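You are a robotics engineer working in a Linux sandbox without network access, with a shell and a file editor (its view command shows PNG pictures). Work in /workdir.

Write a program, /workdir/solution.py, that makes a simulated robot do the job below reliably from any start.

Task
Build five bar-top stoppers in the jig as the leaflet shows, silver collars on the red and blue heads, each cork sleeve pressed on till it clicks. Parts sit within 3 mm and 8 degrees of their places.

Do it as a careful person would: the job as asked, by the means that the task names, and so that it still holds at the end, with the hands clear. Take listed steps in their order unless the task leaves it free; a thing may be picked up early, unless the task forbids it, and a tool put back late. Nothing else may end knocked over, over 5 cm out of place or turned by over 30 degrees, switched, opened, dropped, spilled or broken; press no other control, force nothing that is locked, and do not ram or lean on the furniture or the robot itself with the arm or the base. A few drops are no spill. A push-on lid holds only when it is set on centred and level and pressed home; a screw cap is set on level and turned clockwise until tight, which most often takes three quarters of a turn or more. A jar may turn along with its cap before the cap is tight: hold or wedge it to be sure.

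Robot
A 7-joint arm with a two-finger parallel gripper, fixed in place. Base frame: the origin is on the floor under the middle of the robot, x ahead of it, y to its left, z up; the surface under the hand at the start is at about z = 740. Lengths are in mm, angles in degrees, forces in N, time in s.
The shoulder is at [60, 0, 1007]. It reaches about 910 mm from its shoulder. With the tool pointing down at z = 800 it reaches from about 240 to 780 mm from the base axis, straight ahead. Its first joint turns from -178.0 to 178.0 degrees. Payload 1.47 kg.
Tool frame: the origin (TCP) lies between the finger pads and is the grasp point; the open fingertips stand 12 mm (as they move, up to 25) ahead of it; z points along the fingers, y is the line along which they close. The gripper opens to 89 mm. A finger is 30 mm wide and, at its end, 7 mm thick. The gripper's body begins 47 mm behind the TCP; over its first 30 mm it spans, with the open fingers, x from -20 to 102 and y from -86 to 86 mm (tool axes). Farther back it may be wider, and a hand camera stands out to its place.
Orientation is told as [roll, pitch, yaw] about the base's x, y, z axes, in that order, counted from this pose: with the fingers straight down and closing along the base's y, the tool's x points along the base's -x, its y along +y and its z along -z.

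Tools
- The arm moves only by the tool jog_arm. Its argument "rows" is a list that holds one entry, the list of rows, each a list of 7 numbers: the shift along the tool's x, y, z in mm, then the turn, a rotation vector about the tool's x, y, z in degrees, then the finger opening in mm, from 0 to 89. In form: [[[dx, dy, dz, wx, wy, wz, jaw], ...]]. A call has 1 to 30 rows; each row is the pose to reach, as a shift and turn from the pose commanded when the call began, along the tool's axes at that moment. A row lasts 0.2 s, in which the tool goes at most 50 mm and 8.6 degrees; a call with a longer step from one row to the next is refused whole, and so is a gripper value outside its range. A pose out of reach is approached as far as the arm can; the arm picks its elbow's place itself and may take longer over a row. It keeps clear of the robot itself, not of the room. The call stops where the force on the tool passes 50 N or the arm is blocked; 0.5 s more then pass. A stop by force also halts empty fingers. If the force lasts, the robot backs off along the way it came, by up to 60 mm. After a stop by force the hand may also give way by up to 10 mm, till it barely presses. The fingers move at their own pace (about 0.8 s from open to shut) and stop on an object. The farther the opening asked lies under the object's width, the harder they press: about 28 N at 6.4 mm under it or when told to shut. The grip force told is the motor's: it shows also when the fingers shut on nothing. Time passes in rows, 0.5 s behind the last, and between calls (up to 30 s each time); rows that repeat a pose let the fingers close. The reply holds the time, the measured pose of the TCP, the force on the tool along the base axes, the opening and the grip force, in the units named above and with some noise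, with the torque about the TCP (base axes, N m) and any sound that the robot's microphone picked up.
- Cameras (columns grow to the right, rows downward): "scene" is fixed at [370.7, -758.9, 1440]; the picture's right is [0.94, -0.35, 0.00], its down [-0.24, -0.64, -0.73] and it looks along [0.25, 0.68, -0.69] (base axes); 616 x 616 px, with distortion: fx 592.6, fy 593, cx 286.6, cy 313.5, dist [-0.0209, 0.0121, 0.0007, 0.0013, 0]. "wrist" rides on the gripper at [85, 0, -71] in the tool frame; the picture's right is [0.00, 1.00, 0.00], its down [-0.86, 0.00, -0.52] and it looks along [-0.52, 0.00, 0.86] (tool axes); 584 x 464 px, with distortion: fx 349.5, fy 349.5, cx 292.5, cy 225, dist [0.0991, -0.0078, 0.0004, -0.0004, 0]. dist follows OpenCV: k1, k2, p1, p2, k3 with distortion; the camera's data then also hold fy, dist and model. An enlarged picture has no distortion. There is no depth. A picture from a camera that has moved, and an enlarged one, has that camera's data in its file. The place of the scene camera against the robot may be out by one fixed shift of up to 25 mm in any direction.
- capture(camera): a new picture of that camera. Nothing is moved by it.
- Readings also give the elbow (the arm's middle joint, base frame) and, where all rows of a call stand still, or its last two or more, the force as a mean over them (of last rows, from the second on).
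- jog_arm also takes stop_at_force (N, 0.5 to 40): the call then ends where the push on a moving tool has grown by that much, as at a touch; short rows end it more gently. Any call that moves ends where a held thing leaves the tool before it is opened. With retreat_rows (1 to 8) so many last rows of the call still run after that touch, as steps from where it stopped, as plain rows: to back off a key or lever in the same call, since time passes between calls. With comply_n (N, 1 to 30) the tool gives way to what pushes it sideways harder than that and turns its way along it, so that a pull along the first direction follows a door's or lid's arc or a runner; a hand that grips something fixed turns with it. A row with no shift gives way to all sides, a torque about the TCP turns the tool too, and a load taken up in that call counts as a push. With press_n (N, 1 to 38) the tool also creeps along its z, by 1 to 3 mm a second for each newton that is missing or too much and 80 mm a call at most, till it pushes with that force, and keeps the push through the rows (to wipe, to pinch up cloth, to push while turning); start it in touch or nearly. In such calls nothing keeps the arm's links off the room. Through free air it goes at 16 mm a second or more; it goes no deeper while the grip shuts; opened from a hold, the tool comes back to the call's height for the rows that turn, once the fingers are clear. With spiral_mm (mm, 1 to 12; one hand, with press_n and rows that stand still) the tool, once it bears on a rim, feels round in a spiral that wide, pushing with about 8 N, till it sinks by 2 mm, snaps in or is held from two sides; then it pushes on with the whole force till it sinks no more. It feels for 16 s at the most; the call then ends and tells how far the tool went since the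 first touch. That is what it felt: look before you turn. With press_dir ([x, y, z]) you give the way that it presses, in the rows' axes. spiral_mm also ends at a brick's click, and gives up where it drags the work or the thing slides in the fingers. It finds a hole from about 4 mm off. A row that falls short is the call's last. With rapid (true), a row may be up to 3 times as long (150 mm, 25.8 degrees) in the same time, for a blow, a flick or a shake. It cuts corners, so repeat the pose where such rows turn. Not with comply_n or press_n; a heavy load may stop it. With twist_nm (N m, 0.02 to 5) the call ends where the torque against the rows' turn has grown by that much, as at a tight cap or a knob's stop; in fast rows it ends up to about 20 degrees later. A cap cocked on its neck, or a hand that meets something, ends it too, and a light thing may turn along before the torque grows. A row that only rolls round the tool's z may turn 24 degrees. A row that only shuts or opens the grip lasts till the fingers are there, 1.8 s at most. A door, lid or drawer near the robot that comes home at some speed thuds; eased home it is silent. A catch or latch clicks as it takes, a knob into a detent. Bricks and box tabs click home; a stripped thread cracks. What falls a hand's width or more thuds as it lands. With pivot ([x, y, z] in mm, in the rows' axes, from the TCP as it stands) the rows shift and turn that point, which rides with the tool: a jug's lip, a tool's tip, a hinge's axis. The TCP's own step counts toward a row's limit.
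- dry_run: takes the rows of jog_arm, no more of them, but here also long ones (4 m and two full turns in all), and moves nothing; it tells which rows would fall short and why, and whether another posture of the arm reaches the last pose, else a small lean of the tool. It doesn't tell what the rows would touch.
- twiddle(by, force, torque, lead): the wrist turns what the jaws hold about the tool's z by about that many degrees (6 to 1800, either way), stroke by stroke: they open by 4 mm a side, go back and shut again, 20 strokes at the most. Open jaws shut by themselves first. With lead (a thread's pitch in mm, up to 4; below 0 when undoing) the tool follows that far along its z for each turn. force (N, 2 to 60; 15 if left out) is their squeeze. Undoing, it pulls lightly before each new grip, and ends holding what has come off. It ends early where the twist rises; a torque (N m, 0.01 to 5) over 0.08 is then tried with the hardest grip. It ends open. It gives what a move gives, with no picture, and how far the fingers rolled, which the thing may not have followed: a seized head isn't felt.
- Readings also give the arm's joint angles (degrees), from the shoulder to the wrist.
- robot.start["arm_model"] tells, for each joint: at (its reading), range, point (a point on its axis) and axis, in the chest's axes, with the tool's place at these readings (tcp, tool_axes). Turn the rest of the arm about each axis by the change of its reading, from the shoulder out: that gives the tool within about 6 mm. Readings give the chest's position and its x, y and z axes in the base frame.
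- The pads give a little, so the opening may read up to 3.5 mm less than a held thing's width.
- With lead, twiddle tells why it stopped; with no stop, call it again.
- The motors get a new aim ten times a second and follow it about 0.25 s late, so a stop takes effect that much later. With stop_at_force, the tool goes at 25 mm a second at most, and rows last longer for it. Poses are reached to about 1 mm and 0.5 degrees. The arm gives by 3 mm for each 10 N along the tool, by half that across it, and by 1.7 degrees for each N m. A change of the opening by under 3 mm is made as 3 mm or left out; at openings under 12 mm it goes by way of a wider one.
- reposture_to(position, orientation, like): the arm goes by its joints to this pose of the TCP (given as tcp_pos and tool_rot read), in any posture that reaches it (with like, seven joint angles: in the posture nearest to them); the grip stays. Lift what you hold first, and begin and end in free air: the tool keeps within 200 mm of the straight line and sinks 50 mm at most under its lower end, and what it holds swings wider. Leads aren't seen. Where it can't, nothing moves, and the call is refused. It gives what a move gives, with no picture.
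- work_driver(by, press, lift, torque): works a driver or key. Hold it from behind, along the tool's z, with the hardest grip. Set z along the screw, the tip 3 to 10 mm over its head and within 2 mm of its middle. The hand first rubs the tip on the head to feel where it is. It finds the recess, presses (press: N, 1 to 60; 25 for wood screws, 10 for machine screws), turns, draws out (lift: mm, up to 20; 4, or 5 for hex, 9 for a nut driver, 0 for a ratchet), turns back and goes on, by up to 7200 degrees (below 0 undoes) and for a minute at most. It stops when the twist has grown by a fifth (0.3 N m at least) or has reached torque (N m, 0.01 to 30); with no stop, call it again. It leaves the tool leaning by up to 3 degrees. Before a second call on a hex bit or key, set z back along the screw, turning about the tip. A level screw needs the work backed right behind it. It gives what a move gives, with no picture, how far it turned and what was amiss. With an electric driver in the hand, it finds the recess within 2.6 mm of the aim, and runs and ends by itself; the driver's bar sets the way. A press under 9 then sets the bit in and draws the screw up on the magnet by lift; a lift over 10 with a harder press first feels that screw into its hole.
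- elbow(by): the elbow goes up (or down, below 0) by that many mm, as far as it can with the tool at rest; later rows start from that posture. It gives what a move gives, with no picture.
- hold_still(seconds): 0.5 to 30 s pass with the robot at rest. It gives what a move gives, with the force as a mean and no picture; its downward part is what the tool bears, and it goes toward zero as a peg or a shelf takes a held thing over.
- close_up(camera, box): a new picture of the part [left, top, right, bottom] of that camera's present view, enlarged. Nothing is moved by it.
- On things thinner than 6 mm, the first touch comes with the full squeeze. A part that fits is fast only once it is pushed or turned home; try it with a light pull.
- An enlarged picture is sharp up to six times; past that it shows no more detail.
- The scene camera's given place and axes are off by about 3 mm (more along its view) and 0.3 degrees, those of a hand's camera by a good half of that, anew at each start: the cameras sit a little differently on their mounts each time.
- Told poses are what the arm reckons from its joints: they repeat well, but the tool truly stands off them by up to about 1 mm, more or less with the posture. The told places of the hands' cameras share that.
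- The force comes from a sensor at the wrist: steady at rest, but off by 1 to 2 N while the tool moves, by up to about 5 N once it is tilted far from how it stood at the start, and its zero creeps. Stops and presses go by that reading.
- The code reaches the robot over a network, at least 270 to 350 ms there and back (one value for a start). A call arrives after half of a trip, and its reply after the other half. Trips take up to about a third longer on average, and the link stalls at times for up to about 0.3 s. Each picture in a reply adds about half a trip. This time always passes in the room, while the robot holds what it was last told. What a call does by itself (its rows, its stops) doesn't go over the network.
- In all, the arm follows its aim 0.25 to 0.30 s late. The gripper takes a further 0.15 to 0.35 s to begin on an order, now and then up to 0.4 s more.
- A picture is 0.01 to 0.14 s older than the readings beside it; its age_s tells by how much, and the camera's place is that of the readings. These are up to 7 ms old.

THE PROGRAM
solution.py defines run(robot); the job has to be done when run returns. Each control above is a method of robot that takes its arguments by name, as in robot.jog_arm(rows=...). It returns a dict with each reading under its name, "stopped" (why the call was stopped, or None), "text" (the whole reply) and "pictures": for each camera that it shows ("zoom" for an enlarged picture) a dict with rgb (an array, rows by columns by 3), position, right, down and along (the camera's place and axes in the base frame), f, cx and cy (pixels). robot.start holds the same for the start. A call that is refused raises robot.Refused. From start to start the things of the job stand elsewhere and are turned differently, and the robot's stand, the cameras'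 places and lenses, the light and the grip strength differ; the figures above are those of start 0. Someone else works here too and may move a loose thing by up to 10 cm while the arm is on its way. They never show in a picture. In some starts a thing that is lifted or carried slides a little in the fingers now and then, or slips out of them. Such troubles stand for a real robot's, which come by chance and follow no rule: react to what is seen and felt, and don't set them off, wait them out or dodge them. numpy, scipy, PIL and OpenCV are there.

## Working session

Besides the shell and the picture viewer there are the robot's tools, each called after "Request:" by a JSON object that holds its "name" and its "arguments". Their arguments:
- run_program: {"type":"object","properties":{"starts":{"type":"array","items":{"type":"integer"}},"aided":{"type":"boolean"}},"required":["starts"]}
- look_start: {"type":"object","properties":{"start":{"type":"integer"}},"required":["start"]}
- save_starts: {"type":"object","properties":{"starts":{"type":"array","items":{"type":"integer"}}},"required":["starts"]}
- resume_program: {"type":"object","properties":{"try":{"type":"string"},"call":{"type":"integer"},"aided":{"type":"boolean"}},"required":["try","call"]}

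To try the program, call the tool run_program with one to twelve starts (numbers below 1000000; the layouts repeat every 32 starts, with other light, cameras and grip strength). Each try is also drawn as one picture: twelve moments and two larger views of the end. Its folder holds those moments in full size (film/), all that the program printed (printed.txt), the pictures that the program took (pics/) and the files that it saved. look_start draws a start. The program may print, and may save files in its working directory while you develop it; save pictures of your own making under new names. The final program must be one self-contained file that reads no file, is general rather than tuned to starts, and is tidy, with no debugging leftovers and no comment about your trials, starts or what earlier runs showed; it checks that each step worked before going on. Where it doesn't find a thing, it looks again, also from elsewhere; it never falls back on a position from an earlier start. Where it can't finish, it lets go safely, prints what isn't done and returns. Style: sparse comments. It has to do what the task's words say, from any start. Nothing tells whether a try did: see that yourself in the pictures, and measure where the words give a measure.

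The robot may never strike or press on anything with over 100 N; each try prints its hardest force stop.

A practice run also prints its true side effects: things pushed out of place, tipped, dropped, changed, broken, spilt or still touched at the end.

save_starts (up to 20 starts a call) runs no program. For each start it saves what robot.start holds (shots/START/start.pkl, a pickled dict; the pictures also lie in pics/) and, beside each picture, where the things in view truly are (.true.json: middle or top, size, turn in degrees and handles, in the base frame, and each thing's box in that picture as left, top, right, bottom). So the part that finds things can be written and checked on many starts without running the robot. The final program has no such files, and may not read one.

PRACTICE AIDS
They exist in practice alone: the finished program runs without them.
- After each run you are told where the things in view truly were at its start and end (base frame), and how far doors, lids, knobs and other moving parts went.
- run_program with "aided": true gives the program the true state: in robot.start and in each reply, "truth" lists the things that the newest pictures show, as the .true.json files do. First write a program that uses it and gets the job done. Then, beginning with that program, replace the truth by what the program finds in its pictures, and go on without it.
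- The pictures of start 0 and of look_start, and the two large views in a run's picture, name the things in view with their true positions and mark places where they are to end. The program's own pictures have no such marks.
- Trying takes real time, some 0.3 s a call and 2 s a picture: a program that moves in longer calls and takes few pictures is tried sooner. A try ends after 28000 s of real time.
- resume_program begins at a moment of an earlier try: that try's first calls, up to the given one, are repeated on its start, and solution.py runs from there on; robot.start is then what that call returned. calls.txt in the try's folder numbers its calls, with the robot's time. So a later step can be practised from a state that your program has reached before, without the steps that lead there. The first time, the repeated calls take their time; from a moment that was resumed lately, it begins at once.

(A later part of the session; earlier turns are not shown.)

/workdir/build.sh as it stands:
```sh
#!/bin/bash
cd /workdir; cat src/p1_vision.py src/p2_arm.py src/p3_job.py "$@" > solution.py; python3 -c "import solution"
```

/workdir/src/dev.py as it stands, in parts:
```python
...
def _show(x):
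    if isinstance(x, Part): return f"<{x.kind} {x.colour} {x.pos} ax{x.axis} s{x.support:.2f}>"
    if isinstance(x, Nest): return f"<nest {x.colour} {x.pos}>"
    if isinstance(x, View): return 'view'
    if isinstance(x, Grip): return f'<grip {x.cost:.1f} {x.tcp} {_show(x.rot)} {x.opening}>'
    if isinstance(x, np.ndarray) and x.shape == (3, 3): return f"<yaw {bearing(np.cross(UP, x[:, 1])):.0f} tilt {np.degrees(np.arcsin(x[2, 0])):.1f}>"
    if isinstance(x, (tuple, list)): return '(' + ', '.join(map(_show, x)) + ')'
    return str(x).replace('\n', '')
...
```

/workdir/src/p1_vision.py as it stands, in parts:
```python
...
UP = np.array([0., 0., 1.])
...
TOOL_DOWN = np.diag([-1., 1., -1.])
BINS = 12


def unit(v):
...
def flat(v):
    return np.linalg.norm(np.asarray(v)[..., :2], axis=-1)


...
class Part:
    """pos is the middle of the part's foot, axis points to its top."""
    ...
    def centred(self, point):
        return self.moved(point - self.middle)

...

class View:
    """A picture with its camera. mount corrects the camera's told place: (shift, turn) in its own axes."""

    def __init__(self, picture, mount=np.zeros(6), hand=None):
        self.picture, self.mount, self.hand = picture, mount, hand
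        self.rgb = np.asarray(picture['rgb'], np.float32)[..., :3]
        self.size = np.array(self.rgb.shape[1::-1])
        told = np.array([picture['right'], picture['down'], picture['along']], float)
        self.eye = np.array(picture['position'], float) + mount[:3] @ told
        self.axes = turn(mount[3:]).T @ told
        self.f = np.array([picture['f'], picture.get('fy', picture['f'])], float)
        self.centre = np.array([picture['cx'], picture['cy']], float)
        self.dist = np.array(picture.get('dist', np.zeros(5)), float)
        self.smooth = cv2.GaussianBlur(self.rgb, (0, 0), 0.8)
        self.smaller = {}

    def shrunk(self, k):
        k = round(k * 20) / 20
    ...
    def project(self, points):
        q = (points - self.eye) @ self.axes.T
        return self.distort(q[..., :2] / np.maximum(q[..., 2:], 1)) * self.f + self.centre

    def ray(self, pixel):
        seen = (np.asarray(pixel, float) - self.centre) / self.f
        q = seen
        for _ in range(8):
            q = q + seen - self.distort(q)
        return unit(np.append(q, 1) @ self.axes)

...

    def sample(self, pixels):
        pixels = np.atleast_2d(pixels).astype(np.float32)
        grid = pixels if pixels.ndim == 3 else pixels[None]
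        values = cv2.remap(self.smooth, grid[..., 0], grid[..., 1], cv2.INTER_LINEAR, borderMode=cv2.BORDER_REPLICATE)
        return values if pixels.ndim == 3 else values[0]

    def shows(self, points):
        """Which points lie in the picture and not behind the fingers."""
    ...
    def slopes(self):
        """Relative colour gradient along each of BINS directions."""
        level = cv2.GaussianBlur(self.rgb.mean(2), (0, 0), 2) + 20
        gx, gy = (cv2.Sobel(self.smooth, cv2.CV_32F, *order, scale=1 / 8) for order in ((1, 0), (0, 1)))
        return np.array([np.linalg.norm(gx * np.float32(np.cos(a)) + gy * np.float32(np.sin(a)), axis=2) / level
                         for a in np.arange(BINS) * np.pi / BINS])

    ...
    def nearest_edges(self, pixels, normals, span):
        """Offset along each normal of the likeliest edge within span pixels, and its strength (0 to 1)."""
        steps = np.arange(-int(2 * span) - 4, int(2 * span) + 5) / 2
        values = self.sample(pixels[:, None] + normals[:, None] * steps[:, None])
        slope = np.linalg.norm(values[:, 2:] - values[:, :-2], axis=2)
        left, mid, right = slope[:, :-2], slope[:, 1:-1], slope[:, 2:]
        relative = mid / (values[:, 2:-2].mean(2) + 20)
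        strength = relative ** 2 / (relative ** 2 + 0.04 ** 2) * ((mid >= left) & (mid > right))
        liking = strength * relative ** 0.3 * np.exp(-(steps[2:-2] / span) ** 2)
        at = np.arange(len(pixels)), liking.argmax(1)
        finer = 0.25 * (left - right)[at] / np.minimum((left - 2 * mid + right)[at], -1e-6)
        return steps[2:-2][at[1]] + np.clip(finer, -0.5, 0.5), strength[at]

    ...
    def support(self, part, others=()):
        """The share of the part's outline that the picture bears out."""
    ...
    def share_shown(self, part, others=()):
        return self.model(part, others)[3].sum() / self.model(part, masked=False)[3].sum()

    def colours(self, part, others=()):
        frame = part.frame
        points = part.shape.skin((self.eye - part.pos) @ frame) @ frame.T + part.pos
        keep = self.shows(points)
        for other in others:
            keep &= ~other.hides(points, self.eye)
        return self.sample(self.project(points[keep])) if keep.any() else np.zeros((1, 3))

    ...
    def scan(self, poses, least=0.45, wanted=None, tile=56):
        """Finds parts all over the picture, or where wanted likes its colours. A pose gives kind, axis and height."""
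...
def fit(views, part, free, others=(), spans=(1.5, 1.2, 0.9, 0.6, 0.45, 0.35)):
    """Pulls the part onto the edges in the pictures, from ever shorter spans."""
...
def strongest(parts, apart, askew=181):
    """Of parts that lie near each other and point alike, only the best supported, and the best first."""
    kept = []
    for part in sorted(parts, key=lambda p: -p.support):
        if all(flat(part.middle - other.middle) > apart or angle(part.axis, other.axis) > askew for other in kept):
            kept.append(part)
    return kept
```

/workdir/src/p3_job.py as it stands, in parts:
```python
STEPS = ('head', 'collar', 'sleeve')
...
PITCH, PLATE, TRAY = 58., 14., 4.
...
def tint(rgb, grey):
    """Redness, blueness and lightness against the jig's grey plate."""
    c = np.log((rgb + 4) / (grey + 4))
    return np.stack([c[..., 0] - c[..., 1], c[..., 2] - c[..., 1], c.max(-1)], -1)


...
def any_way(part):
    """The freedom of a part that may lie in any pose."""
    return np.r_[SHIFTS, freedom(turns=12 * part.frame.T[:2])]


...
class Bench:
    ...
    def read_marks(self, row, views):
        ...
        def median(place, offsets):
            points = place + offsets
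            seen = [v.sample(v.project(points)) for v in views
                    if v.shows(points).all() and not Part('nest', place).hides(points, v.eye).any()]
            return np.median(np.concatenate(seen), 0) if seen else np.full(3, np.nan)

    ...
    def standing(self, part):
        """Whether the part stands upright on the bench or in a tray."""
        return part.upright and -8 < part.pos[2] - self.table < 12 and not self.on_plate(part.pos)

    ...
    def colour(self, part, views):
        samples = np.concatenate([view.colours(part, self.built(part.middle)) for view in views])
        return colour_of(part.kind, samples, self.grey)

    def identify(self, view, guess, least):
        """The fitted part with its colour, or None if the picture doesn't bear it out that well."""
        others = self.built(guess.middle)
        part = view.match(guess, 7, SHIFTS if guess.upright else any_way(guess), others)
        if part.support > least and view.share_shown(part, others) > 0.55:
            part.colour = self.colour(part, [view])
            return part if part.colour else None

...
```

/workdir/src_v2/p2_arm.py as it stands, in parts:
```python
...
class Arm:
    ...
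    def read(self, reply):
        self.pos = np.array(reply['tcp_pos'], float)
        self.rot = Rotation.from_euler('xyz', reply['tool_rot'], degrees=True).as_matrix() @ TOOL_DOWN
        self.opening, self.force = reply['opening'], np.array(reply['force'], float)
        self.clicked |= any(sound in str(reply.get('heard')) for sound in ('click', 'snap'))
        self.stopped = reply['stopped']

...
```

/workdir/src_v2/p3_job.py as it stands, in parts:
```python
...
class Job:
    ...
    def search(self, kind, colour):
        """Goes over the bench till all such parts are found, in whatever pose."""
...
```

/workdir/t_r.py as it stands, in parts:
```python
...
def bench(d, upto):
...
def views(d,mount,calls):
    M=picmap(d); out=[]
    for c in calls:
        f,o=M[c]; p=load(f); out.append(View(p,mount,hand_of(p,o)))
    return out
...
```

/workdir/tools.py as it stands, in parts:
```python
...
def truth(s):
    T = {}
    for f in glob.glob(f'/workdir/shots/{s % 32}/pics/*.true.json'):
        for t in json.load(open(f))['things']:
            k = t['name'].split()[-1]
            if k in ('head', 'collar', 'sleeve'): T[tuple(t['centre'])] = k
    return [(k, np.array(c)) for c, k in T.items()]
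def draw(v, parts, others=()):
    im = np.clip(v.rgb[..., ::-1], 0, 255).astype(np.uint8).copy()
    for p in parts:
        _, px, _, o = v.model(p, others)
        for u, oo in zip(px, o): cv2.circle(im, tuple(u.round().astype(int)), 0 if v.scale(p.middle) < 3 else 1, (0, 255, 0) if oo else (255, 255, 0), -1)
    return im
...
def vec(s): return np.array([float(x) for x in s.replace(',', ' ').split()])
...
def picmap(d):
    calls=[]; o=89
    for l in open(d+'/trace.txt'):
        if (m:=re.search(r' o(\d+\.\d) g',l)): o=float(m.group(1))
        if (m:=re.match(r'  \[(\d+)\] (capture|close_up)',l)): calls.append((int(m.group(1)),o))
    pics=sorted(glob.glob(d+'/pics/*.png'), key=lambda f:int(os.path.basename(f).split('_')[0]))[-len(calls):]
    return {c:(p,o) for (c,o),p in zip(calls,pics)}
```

View /workdir/o.png

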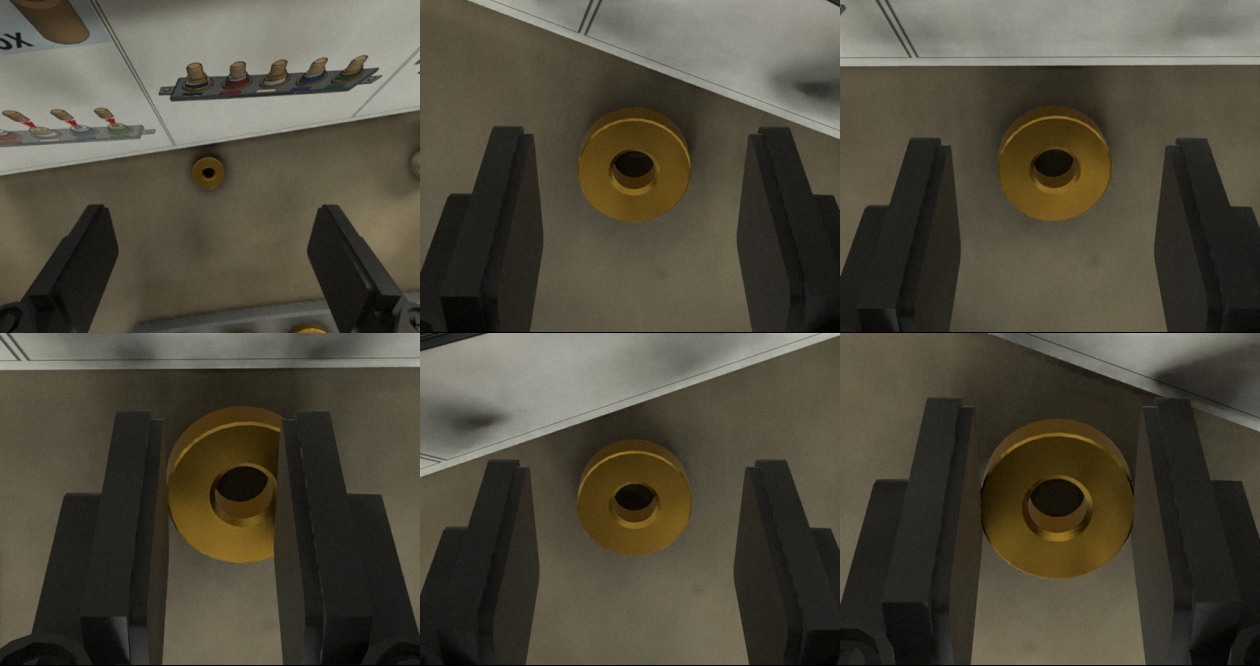

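```bash
cd /workdir && grep -n 'resolve\|^grasp.*False' runs/016_start43/trace.txt | sed -n 4,16p | cut -c1-200; grep -A1 '\[472\]\|\[371\]\|\[461\]\|\[536\]\|\[481\]' runs/016_start43/trace.txt | cut -c1-120; cat > t_r2.py <<'E'
from t_r import *
d='runs/016_start43'; ims=[]
for c in (371,461,481,536):
    b,mount=bench(d,c); V=views(d,mount,(c-4,c-2,c))
    T=open(d+'/trace.txt').read(); t=re.search(rf'\[{c}\] close_up true sleeve \[(.*?)\] tilt (\d+)',T); p=vec(t[1])
    g=Part('sleeve',p-12.5*UP+0.8*UP,colour='cork'); r=fit(V,g,any_way(g))
    print(c,p,t[2],_show(r),[round(v.support(r),2) for v in V],b.colour(r,V),np.median(tint(np.concatenate([v.colours(r) for v in V]),b.grey),0))
    ims+=[draw(v,[r] if i==2 else [])[60:400,120:460] for i,v in enumerate(V)]
cv2.imwrite('o.png',cv2.resize(np.vstack([np.hstack(ims[i:i+6]) for i in (0,6)]),None,fx=.62,fy=.62))
E
python3 t_r2.py
```

```text
630:resolve (<sleeve cork [ 520.04 -110.63  740.85] ax[0. 0. 1.] s0.88>) -> None 2s
740:resolve (<sleeve cork [ 752.59 -178.19  749.86] ax[-0.42  0.32  0.85] s0.87>) -> <sleeve cork [ 752.46 -183.95  751.43] ax[-0.06  1.    0.03] s0.71> 3s
776:resolve (<sleeve cork [ 520.42 -230.04  740.85] ax[0. 0. 1.] s0.96>) -> None 2s
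785:resolve (<sleeve cork [ 515.13 -114.94  744.14] ax[0. 0. 1.] s0.64>) -> <sleeve cork [ 514.74 -113.83  741.52] ax[0. 0. 1.] s0.64> 3s
792:grasp (<sleeve cork [ 514.74 -113.83  741.52] ax[0. 0. 1.] s0.64>, <grip 0.0 [ 514.74 -113.83  773.42] <yaw -14 tilt 0.0> 34.0>) -> False
803:resolve (<sleeve cork [ 515.63 -228.93  740.18] ax[0. 0. 1.] s0.69>) -> None 2s
812:resolve (<sleeve cork [ 514.74 -113.83  741.52] ax[0. 0. 1.] s0.64>) -> <sleeve cork [ 514.61 -113.97  740.67] ax[0. 0. 1.] s0.65> 3s
879:resolve (<sleeve cork [ 515.76 -228.94  739.88] ax[0. 0. 1.] s0.64>) -> None 2s
987:resolve (<sleeve cork [ 516.37 -228.62  744.25] ax[0. 0. 1.] s0.67>) -> <sleeve cork [ 516.17 -228.23  741.56] ax[0. 0. 1.] s0.62> 2s
  [371] close_up true sleeve [514.0, -113.0, 753.0] tilt 0
resolve (<sleeve cork [ 520.04 -110.63  740.85] ax[0. 0. 1.] s0.88>) -> None 2s
--
  [461] close_up true sleeve [516.0, -228.0, 753.0] tilt 0
resolve (<sleeve cork [ 520.42 -230.04  740.85] ax[0. 0. 1.] s0.96>) -> None 2s
--
  [472] close_up true sleeve [514.0, -113.0, 753.0] tilt 0
    match@472 <sleeve cork [ 513.35 -113.56  739.59] ax[0. 0. 1.] s0.65> d[-1.39  0.27 -1.92]
--
  [481] close_up true sleeve [516.0, -228.0, 753.0] tilt 0
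resolve (<sleeve cork [ 515.63 -228.93  740.18] ax[0. 0. 1.] s0.69>) -> None 2s
--
  [536] close_up true sleeve [516.0, -228.0, 753.0] tilt 0
resolve (<sleeve cork [ 515.76 -228.94  739.88] ax[0. 0. 1.] s0.64>) -> None 2sTraceback (most recent call last):
  File "/workdir/t_r2.py", line 7, in <module>
    print(c,p,t[2],_show(r),[round(v.support(r),2) for v in V],b.colour(r,V),np.median(tint(np.concatenate([v.colours(r) for v in V]),b.grey),0))
                   ^^^^^
NameError: name '_show' is not defined
```

View /workdir/o.png

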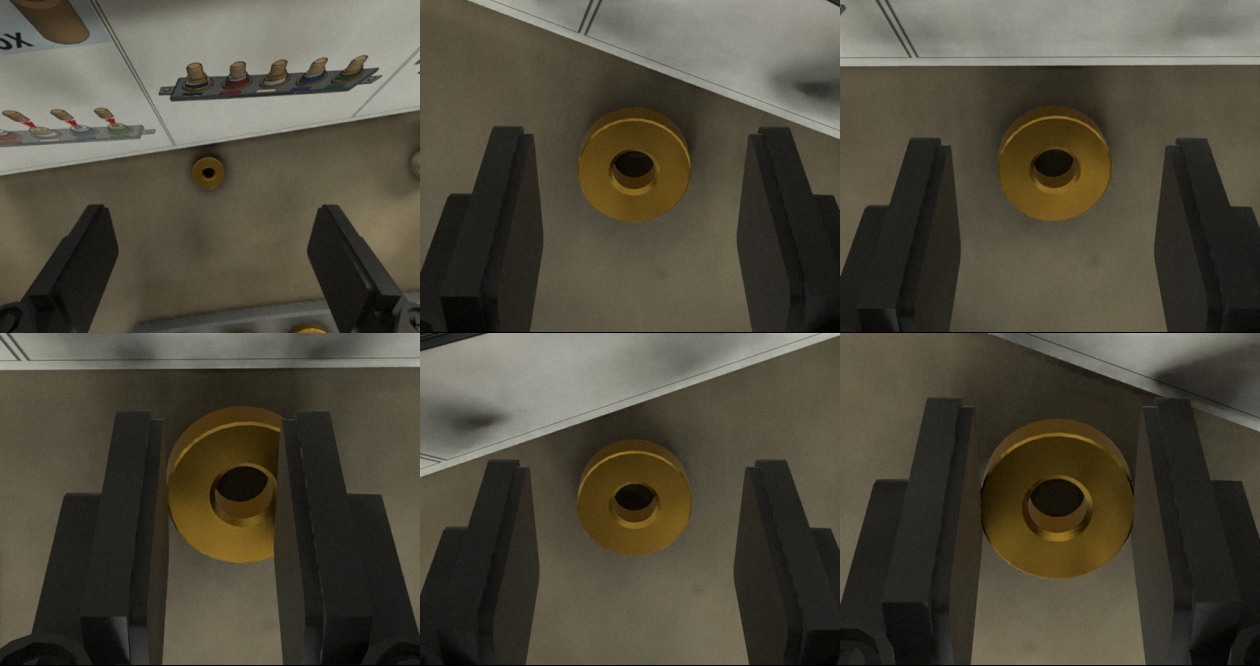

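```bash
cd /workdir && sed -i '1a from solution import _show' t_r2.py && python3 t_r2.py
```

```text
371 [ 514. -113.  753.] 0 <sleeve cork [ 514.83 -113.83  741.46] ax[0.01 0.   1.  ] s0.60> [0.56, 0.64, 0.6] cork [ 0.19 -0.28  1.01]
461 [ 516. -228.  753.] 0 <sleeve cork [ 515.79 -228.59  741.18] ax[0.01 0.   1.  ] s0.58> [0.59, 0.6, 0.56] cork [ 0.2  -0.28  1.1 ]
481 [ 516. -228.  753.] 0 <sleeve cork [ 515.85 -228.27  741.2 ] ax[ 0.01 -0.    1.  ] s0.62> [0.66, 0.59, 0.59] cork [ 0.2  -0.28  1.05]
536 [ 516. -228.  753.] 0 <sleeve cork [ 515.85 -228.53  741.13] ax[0.01 0.   1.  ] s0.60> [0.63, 0.62, 0.54] cork [ 0.2  -0.28  1.04]
```

View /workdir/o.png

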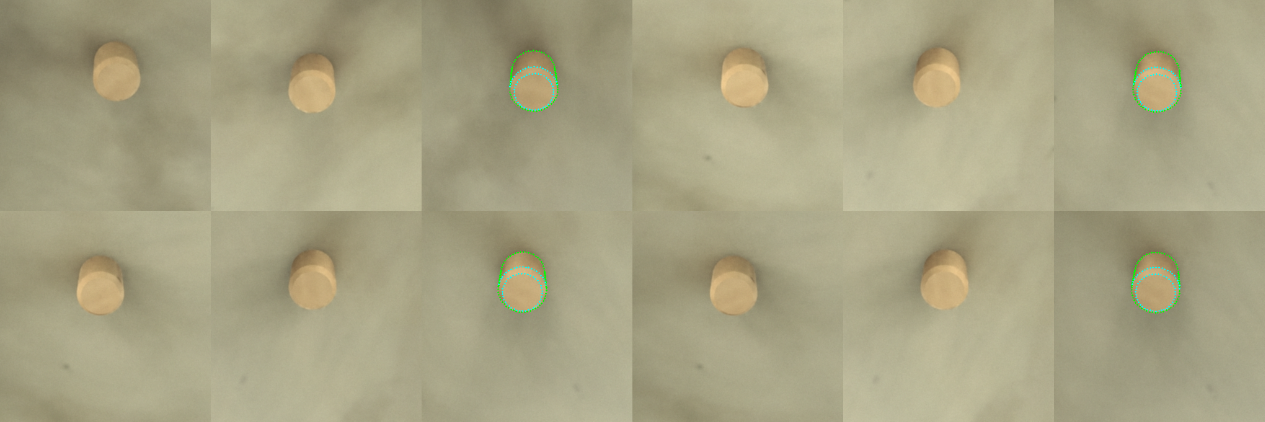

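```bash
cd /workdir && python3 - <<'E'
s=open('src/p1_vision.py').read()
s=s.replace('''        self.smooth = cv2.GaussianBlur(self.rgb, (0, 0), 0.8)
''','''        self.smooth = cv2.GaussianBlur(self.rgb, (0, 0), 0.8)
        # Cork differs from the bench mainly in hue, so edges are sought with the colours strengthened.
        self.vivid = self.smooth + GAIN[0] * (self.smooth - self.smooth.mean(2, keepdims=True))
''')
s=s.replace("BINS = 12\n","BINS = 12\nGAIN = [0]\n")
s=s.replace('''    def sample(self, pixels):
        pixels = np.atleast_2d(pixels).astype(np.float32)
        grid = pixels if pixels.ndim == 3 else pixels[None]
        values = cv2.remap(self.smooth, grid[..., 0], grid[..., 1], cv2.INTER_LINEAR, borderMode=cv2.BORDER_REPLICATE)
        return values if pixels.ndim == 3 else values[0]
''','''    def rgb_at(self, points):
        return sample(self.smooth, self.project(points)[None])[0]
''')
s=s.replace('''class View:
''','''def sample(image, pixels):
    return cv2.remap(image, pixels.astype(np.float32), None, cv2.INTER_LINEAR, borderMode=cv2.BORDER_REPLICATE)


class View:
''')
s=s.replace("cv2.Sobel(self.smooth,","cv2.Sobel(self.vivid,").replace("values = self.sample(pixels[:, None]","values = sample(self.vivid, pixels[:, None]")
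s=s.replace("self.sample(self.project(points[keep]))","self.rgb_at(points[keep])")
open('src/p1_vision.py','w').write(s)
s=open('src/p3_job.py').read()
s=s.replace("v.sample(v.project(points))","v.rgb_at(points)")
open('src/p3_job.py','w').write(s)
E
./build.sh src/dev.py; cat > t_g.py <<'E'
from t_r import *
import solution as S
from multiprocessing import Pool
def test(job):
    d,gain=job; S.GAIN[0]=gain; s=int(d.split('start')[1]); M=picmap(d); calls=sorted(M)[:9]
    b,mount=bench(d,calls[-1]+3); T=truth(s); out=[]
    for v in views(d,mount,calls[1:4]+calls[6:8]):
        poses=[Part(k,UP*(b.table+(0 if k=='collar' else TRAY))) for k in STEPS]; sc=v.scan(poses,0.4); hit=set()
        for k in STEPS:
            for g in strongest([g for g in sc if g.kind==k],8):
                p=b.identify(v,g,0.45)
                if p and b.standing(p):
                    m=[i for i,(kk,c) in enumerate(T) if kk==k and flat(c-p.middle)<7]
                    out.append((k+' '+(p.colour if k!='head' else '') if m else 'false '+k,p.support,s, np.linalg.norm((p.middle-T[m[0]][1])[:2]) if m else 0)); hit|=set(m)
        for i,(k,c) in enumerate(T):
            g=Part(k,c).centred(c)
            if i not in hit and v.shows(c[None])[0] and v.share_shown(g)>0.9 and v.ray(v.project(c))[2]<-0.6: out.append(('missed '+k,0,s,0))
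    return out
def low(gain):
    S.GAIN[0]=gain; d='runs/016_start43'; r=[]
    for c,p in ((371,(514,-113,753)),(461,(516,-228,753))):
        b,mount=bench(d,c); V=views(d,mount,(c-4,c-2,c)); g=Part('sleeve',np.array(p)-11.7*UP); r.append(round(fit(V,g,any_way(g)).support,2))
    return r
if __name__=='__main__':
  for gain in (0,1,2):
    R=sum(Pool(2).map(test,[(d,gain) for d in glob.glob('runs/01[46]_*')]),[])
    print('gain',gain,'low',low(gain))
    for k in sorted({r[0] for r in R}):
        A=np.array([r[1] for r in R if r[0]==k]); print('  ',k,len(A),np.percentile(A,[0,5,50,100]),'n>.6',(A>0.6).sum(),'err',np.mean([r[3] for r in R if r[0]==k]).round(2))
E
time python3 t_g.py
```

```text
gain 0 low [np.float64(0.6), np.float64(0.58)]
   collar gold 146 [0.62 0.72 0.78 0.9 ] n>.6 146 err 1.26
   collar silver 116 [0.54 0.67 0.81 0.89] n>.6 113 err 1.29
   false collar 35 [0.45 0.46 0.55 0.69] n>.6 8 err 0.0
   false head 8 [0.45 0.46 0.5  0.56] n>.6 0 err 0.0
   false sleeve 1 [0.72 0.72 0.72 0.72] n>.6 1 err 0.0
   head  87 [0.66 0.68 0.77 0.91] n>.6 87 err 1.5
   missed sleeve 1 [0. 0. 0. 0.] n>.6 0 err 0.0
   sleeve cork 92 [0.92 0.93 0.96 0.98] n>.6 92 err 1.1
gain 1 low [np.float64(0.67), np.float64(0.68)]
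   collar gold 144 [0.51 0.72 0.81 0.9 ] n>.6 143 err 1.26
   collar silver 118 [0.6  0.7  0.81 0.88] n>.6 118 err 1.31
   false collar 65 [0.46 0.46 0.56 0.69] n>.6 16 err 0.0
   false head 14 [0.45 0.46 0.5  0.57] n>.6 0 err 0.0
   false sleeve 1 [0.65 0.65 0.65 0.65] n>.6 1 err 0.0
   head  88 [0.69 0.72 0.81 0.94] n>.6 88 err 1.55
   missed sleeve 1 [0. 0. 0. 0.] n>.6 0 err 0.0
   sleeve cork 94 [0.94 0.96 0.97 0.99] n>.6 94 err 1.09
gain 2 low [np.float64(0.73), np.float64(0.72)]
   collar gold 146 [0.46 0.71 0.81 0.9 ] n>.6 145 err 1.27
   collar silver 122 [0.66 0.73 0.81 0.89] n>.6 122 err 1.32
   false collar 94 [0.45 0.46 0.55 0.69] n>.6 24 err 0.0
   false head 25 [0.45 0.46 0.51 0.59] n>.6 0 err 0.0
   false sleeve 2 [0.56 0.56 0.61 0.67] n>.6 1 err 0.0
   head  89 [0.7  0.72 0.82 0.95] n>.6 89 err 1.58
   missed sleeve 1 [0. 0. 0. 0.] n>.6 0 err 0.0
   sleeve cork 94 [0.94 0.96 0.97 0.99] n>.6 94 err 1.09
real	3m3.824s
user	5m4.936s
sys	0m3.119s
```

```bash
cd /workdir && cat build.sh && wc -l src/*.py && cat src/p1_vision.py
```

```text
#!/bin/bash
cd /workdir; cat src/p1_vision.py src/p2_arm.py src/p3_job.py "$@" > solution.py; python3 -c "import solution"
   69 src/dev.py
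   30 src/drop.py
    9 src/exp.py
  447 src/p1_vision.py
  121 src/p2_arm.py
  797 src/p3_job.py
 1473 total
"""Builds five bar-top stoppers in the jig: heads first, then collars, then cork sleeves."""
from collections import Counter
from contextlib import suppress
from dataclasses import dataclass, replace
from functools import cached_property

import cv2
import numpy as np
from scipy.optimize import least_squares, linear_sum_assignment
from scipy.spatial.transform import Rotation

UP = np.array([0., 0., 1.])
SHOULDER = np.array([60., 0., 1007.])
TOOL_DOWN = np.diag([-1., 1., -1.])
BINS = 12
GAIN = [0]


def unit(v):
    return v / np.maximum(np.linalg.norm(v, axis=-1, keepdims=True), 1e-9)


def turn(vector):
    return Rotation.from_rotvec(vector, degrees=True).as_matrix()


def heading(degrees):
    return np.array([np.cos(np.radians(degrees)), np.sin(np.radians(degrees)), 0.])


def bearing(v):
    return np.degrees(np.arctan2(v[1], v[0]))


def wrap(degrees):
    return (degrees + 180) % 360 - 180


def flat(v):
    return np.linalg.norm(np.asarray(v)[..., :2], axis=-1)


def angle(a, b):
    return np.degrees(np.arccos(np.clip(a @ b, -1, 1)))


class Shape:
    """A turned part, given by its closed (radius, height) profile."""

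    def __init__(self, *profile):
        self.profile = np.array(profile, float)
        self.side = np.roll(self.profile, -1, 0) - self.profile
        self.normal = unit(self.side[:, ::-1] * [1, -1])
        self.radius, self.height = self.profile.max(0)
        solid = np.zeros((600, 240), np.uint8)
        cv2.fillPoly(solid, [np.round((self.profile + [0, 1]) * 160).astype(np.int32)], 1, shift=4)
        self.solid = cv2.erode(solid, np.ones((3, 3), np.uint8)).astype(bool)

    def holds(self, points):
        rows = np.clip(np.round(points[..., 2] * 10 + 10), 0, 599).astype(int)
        cols = np.clip(np.round(flat(points) * 10), 0, 239).astype(int)
        return self.solid[rows, cols]

    def hides(self, points, eye):
        return self.holds(points[:, None] + unit(eye - points)[:, None] * np.arange(0.8, 50, 0.8)[:, None]).any(1)

    @cached_property
    def filling(self):
        grid = np.mgrid[-22:22:2, -22:22:2, 1:46:2].reshape(3, -1).T
        return grid[self.holds(grid)]

    def facing(self, i, r, z, a, eye):
        return self.normal[i, 0] * (eye[0] * np.cos(a) + eye[1] * np.sin(a) - r) + self.normal[i, 1] * (eye[2] - z) > 0

    def edges(self, eye, gap):
        """Visible edge points, their tangents, and which of them are outline rather than crease."""
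        rows = []
        for i, (r, z) in enumerate(self.profile):
            if r > 0:
                a = np.linspace(0, 2 * np.pi, max(8, int(2 * np.pi * r / gap)), endpoint=False)
                before, after = self.facing(i - 1, r, z, a, eye), self.facing(i, r, z, a, eye)
                c, s, o = np.cos(a), np.sin(a), np.zeros_like(a)
                rows.append(np.stack([r * c, r * s, o + z, -s, c, o, before ^ after], 1)[before | after])
            count = int(np.linalg.norm(self.side[i]) / gap)
            if self.normal[i, 0] > 0.1 and count:
                graze = (r - self.normal[i, 1] * (eye[2] - z) / self.normal[i, 0]) / max(flat(eye), 1e-6)
                if abs(graze) < 1:
                    rr, zz = (self.profile[i] + np.outer((np.arange(count) + 0.5) / count, self.side[i])).T
                    dr, dz = np.outer(unit(self.side[i]), np.ones(count))
                    for a in np.arctan2(eye[1], eye[0]) + np.arccos(graze) * np.array([-1, 1]):
                        c, s = np.cos(a), np.sin(a)
                        rows.append(np.stack([rr * c, rr * s, zz, dr * c, dr * s, dz, np.ones(count)], 1))
        rows = np.concatenate(rows)
        rows = rows[~self.hides(rows[:, :3], eye)]
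        return rows[:, :3], rows[:, 3:6], rows[:, 6] > 0

    def skin(self, eye):
        """Points on the broad faces that are well turned to the eye."""
        a = np.linspace(0, 2 * np.pi, 24, endpoint=False)
        rows = []
        for i in np.flatnonzero((np.linalg.norm(self.side, axis=1) > 2.5) & (self.normal[:, 0] > -0.1)):
            for t in (0.3, 0.5, 0.7):
                r, z = self.profile[i] + t * self.side[i]
                nr, nz = self.normal[i]
                points = np.stack([r * np.cos(a), r * np.sin(a), z + 0 * a], 1)
                normals = np.stack([nr * np.cos(a), nr * np.sin(a), nz + 0 * a], 1)
                rows.append(points[(normals * unit(eye - points)).sum(1) > 0.5])
        points = np.concatenate(rows)
        return points[~self.hides(points, eye)]


SHAPES = {
    'nest': Shape((16.45, 0), (21.5, 0), (21.5, 5.6), (21.1, 6), (18, 6), (16.45, 4.5)),
    'head': Shape((0, 0), (15.2, 0), (16, 0.8), (16, 17.2), (15.2, 18), (4.5, 18), (4.5, 42.5), (3, 44), (0, 44)),
    'collar': Shape((5.8, 0), (12.6, 0), (13, 0.4), (13, 7.6), (12.6, 8), (5.8, 8), (4.8, 7), (4.8, 1)),
    'sleeve': Shape((5.8, 0), (10, 0), (10, 22), (8.1, 25), (0, 25), (0, 20), (4.8, 20), (4.8, 1)),
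}


@dataclass(eq=False)
class Part:
    """pos is the middle of the part's foot, axis points to its top."""
    kind: str
    pos: np.ndarray
    axis: np.ndarray = None
    colour: str = None
    support: float = 0.

    def __post_init__(self):
        self.pos = np.array(self.pos, float)
        self.axis = UP if self.axis is None else unit(np.array(self.axis, float))

    @property
    def shape(self):
        return SHAPES[self.kind]

    @property
    def middle(self):
        return self.pos + self.axis * self.shape.height / 2

    @property
    def span(self):
        """The heights of its lowest and highest point."""
        r, h = self.shape.profile.T
        z, spread = self.pos[2] + h * self.axis[2], r * flat(self.axis)
        return (z - spread).min(), (z + spread).max()

    @property
    def upright(self):
        return self.axis[2] > 0.999

    @property
    def frame(self):
        x = unit(np.cross([0, 1, 0] if abs(self.axis[1]) < 0.9 else [1, 0, 0], self.axis))
        return np.stack([x, np.cross(self.axis, x), self.axis], 1)

    @property
    def filling(self):
        """Points all through its volume."""
        return self.shape.filling @ self.frame.T + self.pos

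    def moved(self, shift, rotation=np.eye(3)):
        """The part turned about its middle and shifted."""
        axis = rotation @ self.axis
        return replace(self, pos=self.middle + shift - axis * self.shape.height / 2, axis=axis)

    def pointed(self, axis):
        return replace(self, pos=self.middle - axis * self.shape.height / 2, axis=axis)

    def centred(self, point):
        return self.moved(point - self.middle)

    def resting(self, floor):
        return self.moved(UP * (floor - self.span[0]))

    def within(self, origin, rot):
        """The part as told in that frame; placed undoes it."""
        return replace(self, pos=(self.pos - origin) @ rot, axis=self.axis @ rot)

    def placed(self, origin, rot):
        return replace(self, pos=origin + rot @ self.pos, axis=rot @ self.axis)

    def hides(self, points, eye):
        frame = self.frame
        return self.shape.hides((points - self.pos) @ frame, (eye - self.pos) @ frame)

    def holds(self, points):
        return self.shape.holds((points - self.pos) @ self.frame)


def tip_length(opening):
    return np.interp(opening, [0, 15, 25, 35, 45, 60, 75, 89], [24.4, 25, 24.8, 24.4, 23.4, 20.7, 17, 12.1])


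def hand_boxes(opening):
    """Fingers, links and body as (low corner, high corner) in the tool frame."""
    tip, y = tip_length(opening), opening / 2
    half = [([-15.5, y, tip - 52], [15.5, y + 7.5, tip]),
            ([-9, y, tip - 60], [9, y + 14, tip - 14]),
            ([-16, y, -47], [16, y + 24, tip - 40])]
    other = [([low[0], -high[1], low[2]], [high[0], -low[1], high[2]]) for low, high in half]
    return np.array(half + other + [([-22, -86, -80], [22, 86, -47])], float)


def sample(image, pixels):
    return cv2.remap(image, pixels.astype(np.float32), None, cv2.INTER_LINEAR, borderMode=cv2.BORDER_REPLICATE)


class View:
    """A picture with its camera. mount corrects the camera's told place: (shift, turn) in its own axes."""

    def __init__(self, picture, mount=np.zeros(6), hand=None):
        self.picture, self.mount, self.hand = picture, mount, hand
        self.rgb = np.asarray(picture['rgb'], np.float32)[..., :3]
        self.size = np.array(self.rgb.shape[1::-1])
        told = np.array([picture['right'], picture['down'], picture['along']], float)
        self.eye = np.array(picture['position'], float) + mount[:3] @ told
        self.axes = turn(mount[3:]).T @ told
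        self.f = np.array([picture['f'], picture.get('fy', picture['f'])], float)
        self.centre = np.array([picture['cx'], picture['cy']], float)
        self.dist = np.array(picture.get('dist', np.zeros(5)), float)
        self.smooth = cv2.GaussianBlur(self.rgb, (0, 0), 0.8)
        # Cork differs from the bench mainly in hue, so edges are sought with the colours strengthened.
        self.vivid = self.smooth + GAIN[0] * (self.smooth - self.smooth.mean(2, keepdims=True))
        self.smaller = {}

    def shrunk(self, k):
        k = round(k * 20) / 20
        if k > 0.8:
            return self
        if k not in self.smaller:
            size = np.round(self.size * max(k, 0.1)).astype(int)
            (fx, fy), (cx, cy) = self.f * size / self.size, (self.centre + 0.5) * size / self.size - 0.5
            rgb = cv2.resize(self.rgb, tuple(size), interpolation=cv2.INTER_AREA)
            picture = {**self.picture, 'rgb': rgb, 'f': fx, 'fy': fy, 'cx': cx, 'cy': cy}
            self.smaller[k] = View(picture, self.mount, self.hand)
        return self.smaller[k]

    def distort(self, q):
        k1, k2, p1, p2, k3 = self.dist
        x, y = q[..., 0], q[..., 1]
        r = np.minimum(x * x + y * y, 3)
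        gain = 1 + r * (k1 + r * (k2 + r * k3))
        return np.stack([x * gain + 2 * p1 * x * y + p2 * (r + 2 * x * x),
                         y * gain + 2 * p2 * x * y + p1 * (r + 2 * y * y)], -1)

    def project(self, points):
        q = (points - self.eye) @ self.axes.T
        return self.distort(q[..., :2] / np.maximum(q[..., 2:], 1)) * self.f + self.centre

    def ray(self, pixel):
        seen = (np.asarray(pixel, float) - self.centre) / self.f
        q = seen
        for _ in range(8):
            q = q + seen - self.distort(q)
        return unit(np.append(q, 1) @ self.axes)

    def meet(self, pixel, point, normal=UP):
        ray = self.ray(pixel)
        return self.eye + ray * ((point - self.eye) @ normal) / (ray @ normal)

    def scale(self, point):
        """Pixels per mm at that point."""
        return self.f[0] / max((point - self.eye) @ self.axes[2], 1)

    def rgb_at(self, points):
        return sample(self.smooth, self.project(points)[None])[0]

    def shows(self, points):
        """Which points lie in the picture and not behind the fingers."""
        pixels = self.project(points)
        seen = ((pixels > 2) & (pixels < self.size - 3)).all(1)
        if self.hand is not None:
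            tcp, rot, opening = self.hand
            eye = (self.eye - tcp) @ rot
            way = (points - tcp) @ rot - eye
            cuts = (hand_boxes(opening)[:, :, None] - eye) / np.where(np.abs(way) < 1e-6, 1e-6, way)
            enter, leave = cuts.min(1).max(-1), cuts.max(1).min(-1)
            seen &= ~((enter < leave) & (enter > 0) & (enter < 0.98)).any(0)
        return seen

    @cached_property
    def slopes(self):
        """Relative colour gradient along each of BINS directions."""
        level = cv2.GaussianBlur(self.rgb.mean(2), (0, 0), 2) + 20
        gx, gy = (cv2.Sobel(self.vivid, cv2.CV_32F, *order, scale=1 / 8) for order in ((1, 0), (0, 1)))
        return np.array([np.linalg.norm(gx * np.float32(np.cos(a)) + gy * np.float32(np.sin(a)), axis=2) / level
                         for a in np.arange(BINS) * np.pi / BINS])

    @cached_property
    def responses(self):
        """For each direction, how surely an edge of that normal lies at each pixel (0 to 1)."""
        steepest = self.slopes.max(0) + 1e-6
        sure = steepest ** 2 / (steepest ** 2 + 0.04 ** 2)
        ridge = np.minimum(1.15 * steepest / cv2.dilate(steepest, np.ones((3, 3), np.uint8)), 1)
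        return (self.slopes / steepest) ** 6 * (sure * ridge)

    def edgy(self, points):
        """At which of the points the picture shows an edge."""
        u, v = np.clip(np.round(self.project(points)), 0, self.size - 1).astype(int).T
        return self.slopes[:, v, u].max(0) > 0.035

    def model(self, part, others=(), masked=True):
        """The part's edge points, their pixels and normals, and which of them should stand out."""
        frame = part.frame
        gap = max(1.2, 2.5 / self.scale(part.middle))
        points, tangents, outline = part.shape.edges((self.eye - part.pos) @ frame, gap)
        toward = unit(self.eye - part.middle) @ part.axis
        if part.kind == 'collar' and abs(toward) > 0.5:
            # A collar's side mirrors the bench; the rims of its near face show better than its outline.
            outline = (points[:, 2] - part.shape.height / 2) * np.sign(toward) > 0
        points, tangents = points @ frame.T + part.pos, tangents @ frame.T
        keep = self.shows(points) if masked else np.ones(len(points), bool)
        for other in others:
            keep &= ~other.hides(points, self.eye)
        points, tangents = points[keep], tangents[keep]
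        pixels = self.project(points)
        normals = unit(self.project(points + 0.1 * tangents) - pixels)[:, ::-1] * [-1, 1]
        return points, pixels, normals, outline[keep]

    def shift_scores(self, part, reach, others=(), masked=True):
        """How well the part's edges match at each pixel shift up to reach."""
        _, pixels, normals, outline = self.model(part, others, masked)
        scores = np.zeros((2 * reach + 1, 2 * reach + 1), np.float32)
        weights = np.where(outline, 1, 0.25)
        bins = np.round(np.arctan2(normals[:, 1], normals[:, 0]) / np.pi * BINS).astype(int) % BINS
        width, height = self.size.tolist()
        for (u, v), k, weight in zip((np.round(pixels).astype(int) - reach).tolist(), bins, weights.tolist()):
            u0, v0, u1, v1 = max(u, 0), max(v, 0), min(u + 2 * reach + 1, width), min(v + 2 * reach + 1, height)
            if u0 < u1 and v0 < v1:
                scores[v0 - v:v1 - v, u0 - u:u1 - u] += weight * self.responses[k, v0:v1, u0:u1]
        return scores / max(weights.sum(), 1)

    def nearest_edges(self, pixels, normals, span):
        """Offset along each normal of the likeliest edge within span pixels, and its strength (0 to 1)."""
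        steps = np.arange(-int(2 * span) - 4, int(2 * span) + 5) / 2
        values = sample(self.vivid, pixels[:, None] + normals[:, None] * steps[:, None])
        slope = np.linalg.norm(values[:, 2:] - values[:, :-2], axis=2)
        left, mid, right = slope[:, :-2], slope[:, 1:-1], slope[:, 2:]
        relative = mid / (values[:, 2:-2].mean(2) + 20)
        strength = relative ** 2 / (relative ** 2 + 0.04 ** 2) * ((mid >= left) & (mid > right))
        liking = strength * relative ** 0.3 * np.exp(-(steps[2:-2] / span) ** 2)
        at = np.arange(len(pixels)), liking.argmax(1)
        finer = 0.25 * (left - right)[at] / np.minimum((left - 2 * mid + right)[at], -1e-6)
        return steps[2:-2][at[1]] + np.clip(finer, -0.5, 0.5), strength[at]

    def pulls(self, part, freedom, others, span):
        """For each edge point: how it moves with each freedom, how far off the picture's edge is, and its weight."""
        points, pixels, normals, outline = self.model(part, others)
        if len(points) < 12:
            return np.zeros((0, len(freedom) + 2))
        reach = span * self.scale(part.middle)
        offsets, strength = self.nearest_edges(pixels, normals, max(reach, 1.5))
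        moves = freedom[:, None, :3] + np.cross(np.radians(freedom[:, None, 3:]), points - part.middle)
        jacobian = ((self.project(points + 0.01 * moves) - pixels) * normals).sum(2).T * 100
        return np.c_[np.c_[jacobian, offsets] / max(0.25 * reach, 0.4), strength * np.where(outline, 0.25, 0.125)]

    def support(self, part, others=()):
        """The share of the part's outline that the picture bears out."""
        points, pixels, normals, outline = self.model(part, others)
        if outline.sum() < 8:
            return 0.
        leeway = max(0.45 * self.scale(part.middle), 0.9)
        offsets, strength = self.nearest_edges(pixels[outline], normals[outline], 1.5 * leeway)
        return float(np.mean(strength * np.exp(-0.5 * (offsets / leeway) ** 2)))

    def share_shown(self, part, others=()):
        return self.model(part, others)[3].sum() / self.model(part, masked=False)[3].sum()

    def colours(self, part, others=()):
        frame = part.frame
        points = part.shape.skin((self.eye - part.pos) @ frame) @ frame.T + part.pos
        keep = self.shows(points)
        for other in others:
            keep &= ~other.hides(points, self.eye)
        return self.rgb_at(points[keep]) if keep.any() else np.zeros((1, 3))

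    def match(self, part, reach, free, others=()):
        """Fits the part near where it is thought to be, within reach mm."""
        small = self.shrunk(2 / self.scale(part.middle))
        pixels = int(reach * small.scale(part.middle)) + 1
        scores = small.shift_scores(part, pixels, others)
        shift = np.array(np.unravel_index(scores.argmax(), scores.shape)[::-1]) - pixels
        place = small.meet(small.project(part.middle) + shift, part.middle)
        return fit([self], part.centred(place), free, others)

    def scan(self, poses, least=0.45, wanted=None, tile=56):
        """Finds parts all over the picture, or where wanted likes its colours. A pose gives kind, axis and height."""
        small = self.shrunk(1.1 * (self.eye[2] - poses[0].middle[2]) / self.f[0])
        mask = np.ones(small.size[::-1], bool) if wanted is None else wanted(small.smooth)
        found = []
        for v in range(tile // 2, small.size[1] + tile // 2, tile):
            for u in range(tile // 2, small.size[0] + tile // 2, tile):
                if small.ray((u, v))[2] > -0.45 or mask[v - tile // 2:v + tile // 2, u - tile // 2:u + tile // 2].sum() < 25:
                    continue
                for pose in poses:
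                    part = pose.centred(small.meet((u, v), pose.middle))
                    scores = small.shift_scores(part, tile // 2, masked=False)
                    peaks = (scores > least) & (scores == cv2.dilate(scores, np.ones((9, 9), np.uint8)))
                    for row, col in np.argwhere(peaks):
                        place = small.meet((u + col - tile // 2, v + row - tile // 2), pose.middle)
                        found.append(replace(pose.centred(place), support=scores[row, col]))
        return found


def freedom(shifts=(), turns=()):
    """The ways in which a fit may move a part: likely shifts (mm) and turns (degrees), a row for each."""
    return np.array([[*s, 0, 0, 0] for s in shifts] + [[0, 0, 0, *t] for t in turns], float)


def fit(views, part, free, others=(), spans=(1.5, 1.2, 0.9, 0.6, 0.45, 0.35)):
    """Pulls the part onto the edges in the pictures, from ever shorter spans."""
    total = np.zeros(len(free))
    for span in spans:
        rows = np.concatenate([view.pulls(part, free, others, span) for view in views])
        jacobian, offsets, step = rows[:, :-2], rows[:, -2], np.zeros(len(free))
        for _ in range(5):
            weighted = jacobian.T * rows[:, -1] / (1 + (offsets - jacobian @ step) ** 2)
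            step = np.linalg.solve(weighted @ jacobian + np.eye(len(step)), weighted @ offsets - total)
        total += step
        part = part.moved(step @ free[:, :3], turn(step @ free[:, 3:]))
    return replace(part, support=np.mean([view.support(part, others) for view in views]))


def sift(views, poses, reach, rise):
    """The best places, by all the pictures, for poses that share a middle: up to reach mm aside and rise up or down."""
    middle, found = poses[0].middle, []
    views = [view.shrunk(1.1 / view.scale(middle)) for view in views]
    grid = np.stack(np.mgrid[-reach:reach:1.2, -reach:reach:1.2, -rise:rise:2.], -1)
    shifts = [np.round(view.project(middle + grid) - view.project(middle)).astype(int) for view in views]
    most = int(np.abs(shifts).max())
    for pose in poses:
        scores = np.mean([view.shift_scores(pose, most, masked=False)[shift[..., 1] + most, shift[..., 0] + most]
                          for view, shift in zip(views, shifts)], 0)
        best, level = scores.max(2), scores.argmax(2)
        for i, j in np.argwhere((best > 0.3) & (best == cv2.dilate(best, np.ones((9, 9), np.uint8)))):
            found.append(replace(pose.moved(grid[i, j, level[i, j]]), support=best[i, j]))
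    return found


def strongest(parts, apart, askew=181):
    """Of parts that lie near each other and point alike, only the best supported, and the best first."""
    kept = []
    for part in sorted(parts, key=lambda p: -p.support):
        if all(flat(part.middle - other.middle) > apart or angle(part.axis, other.axis) > askew for other in kept):
            kept.append(part)
    return kept
```

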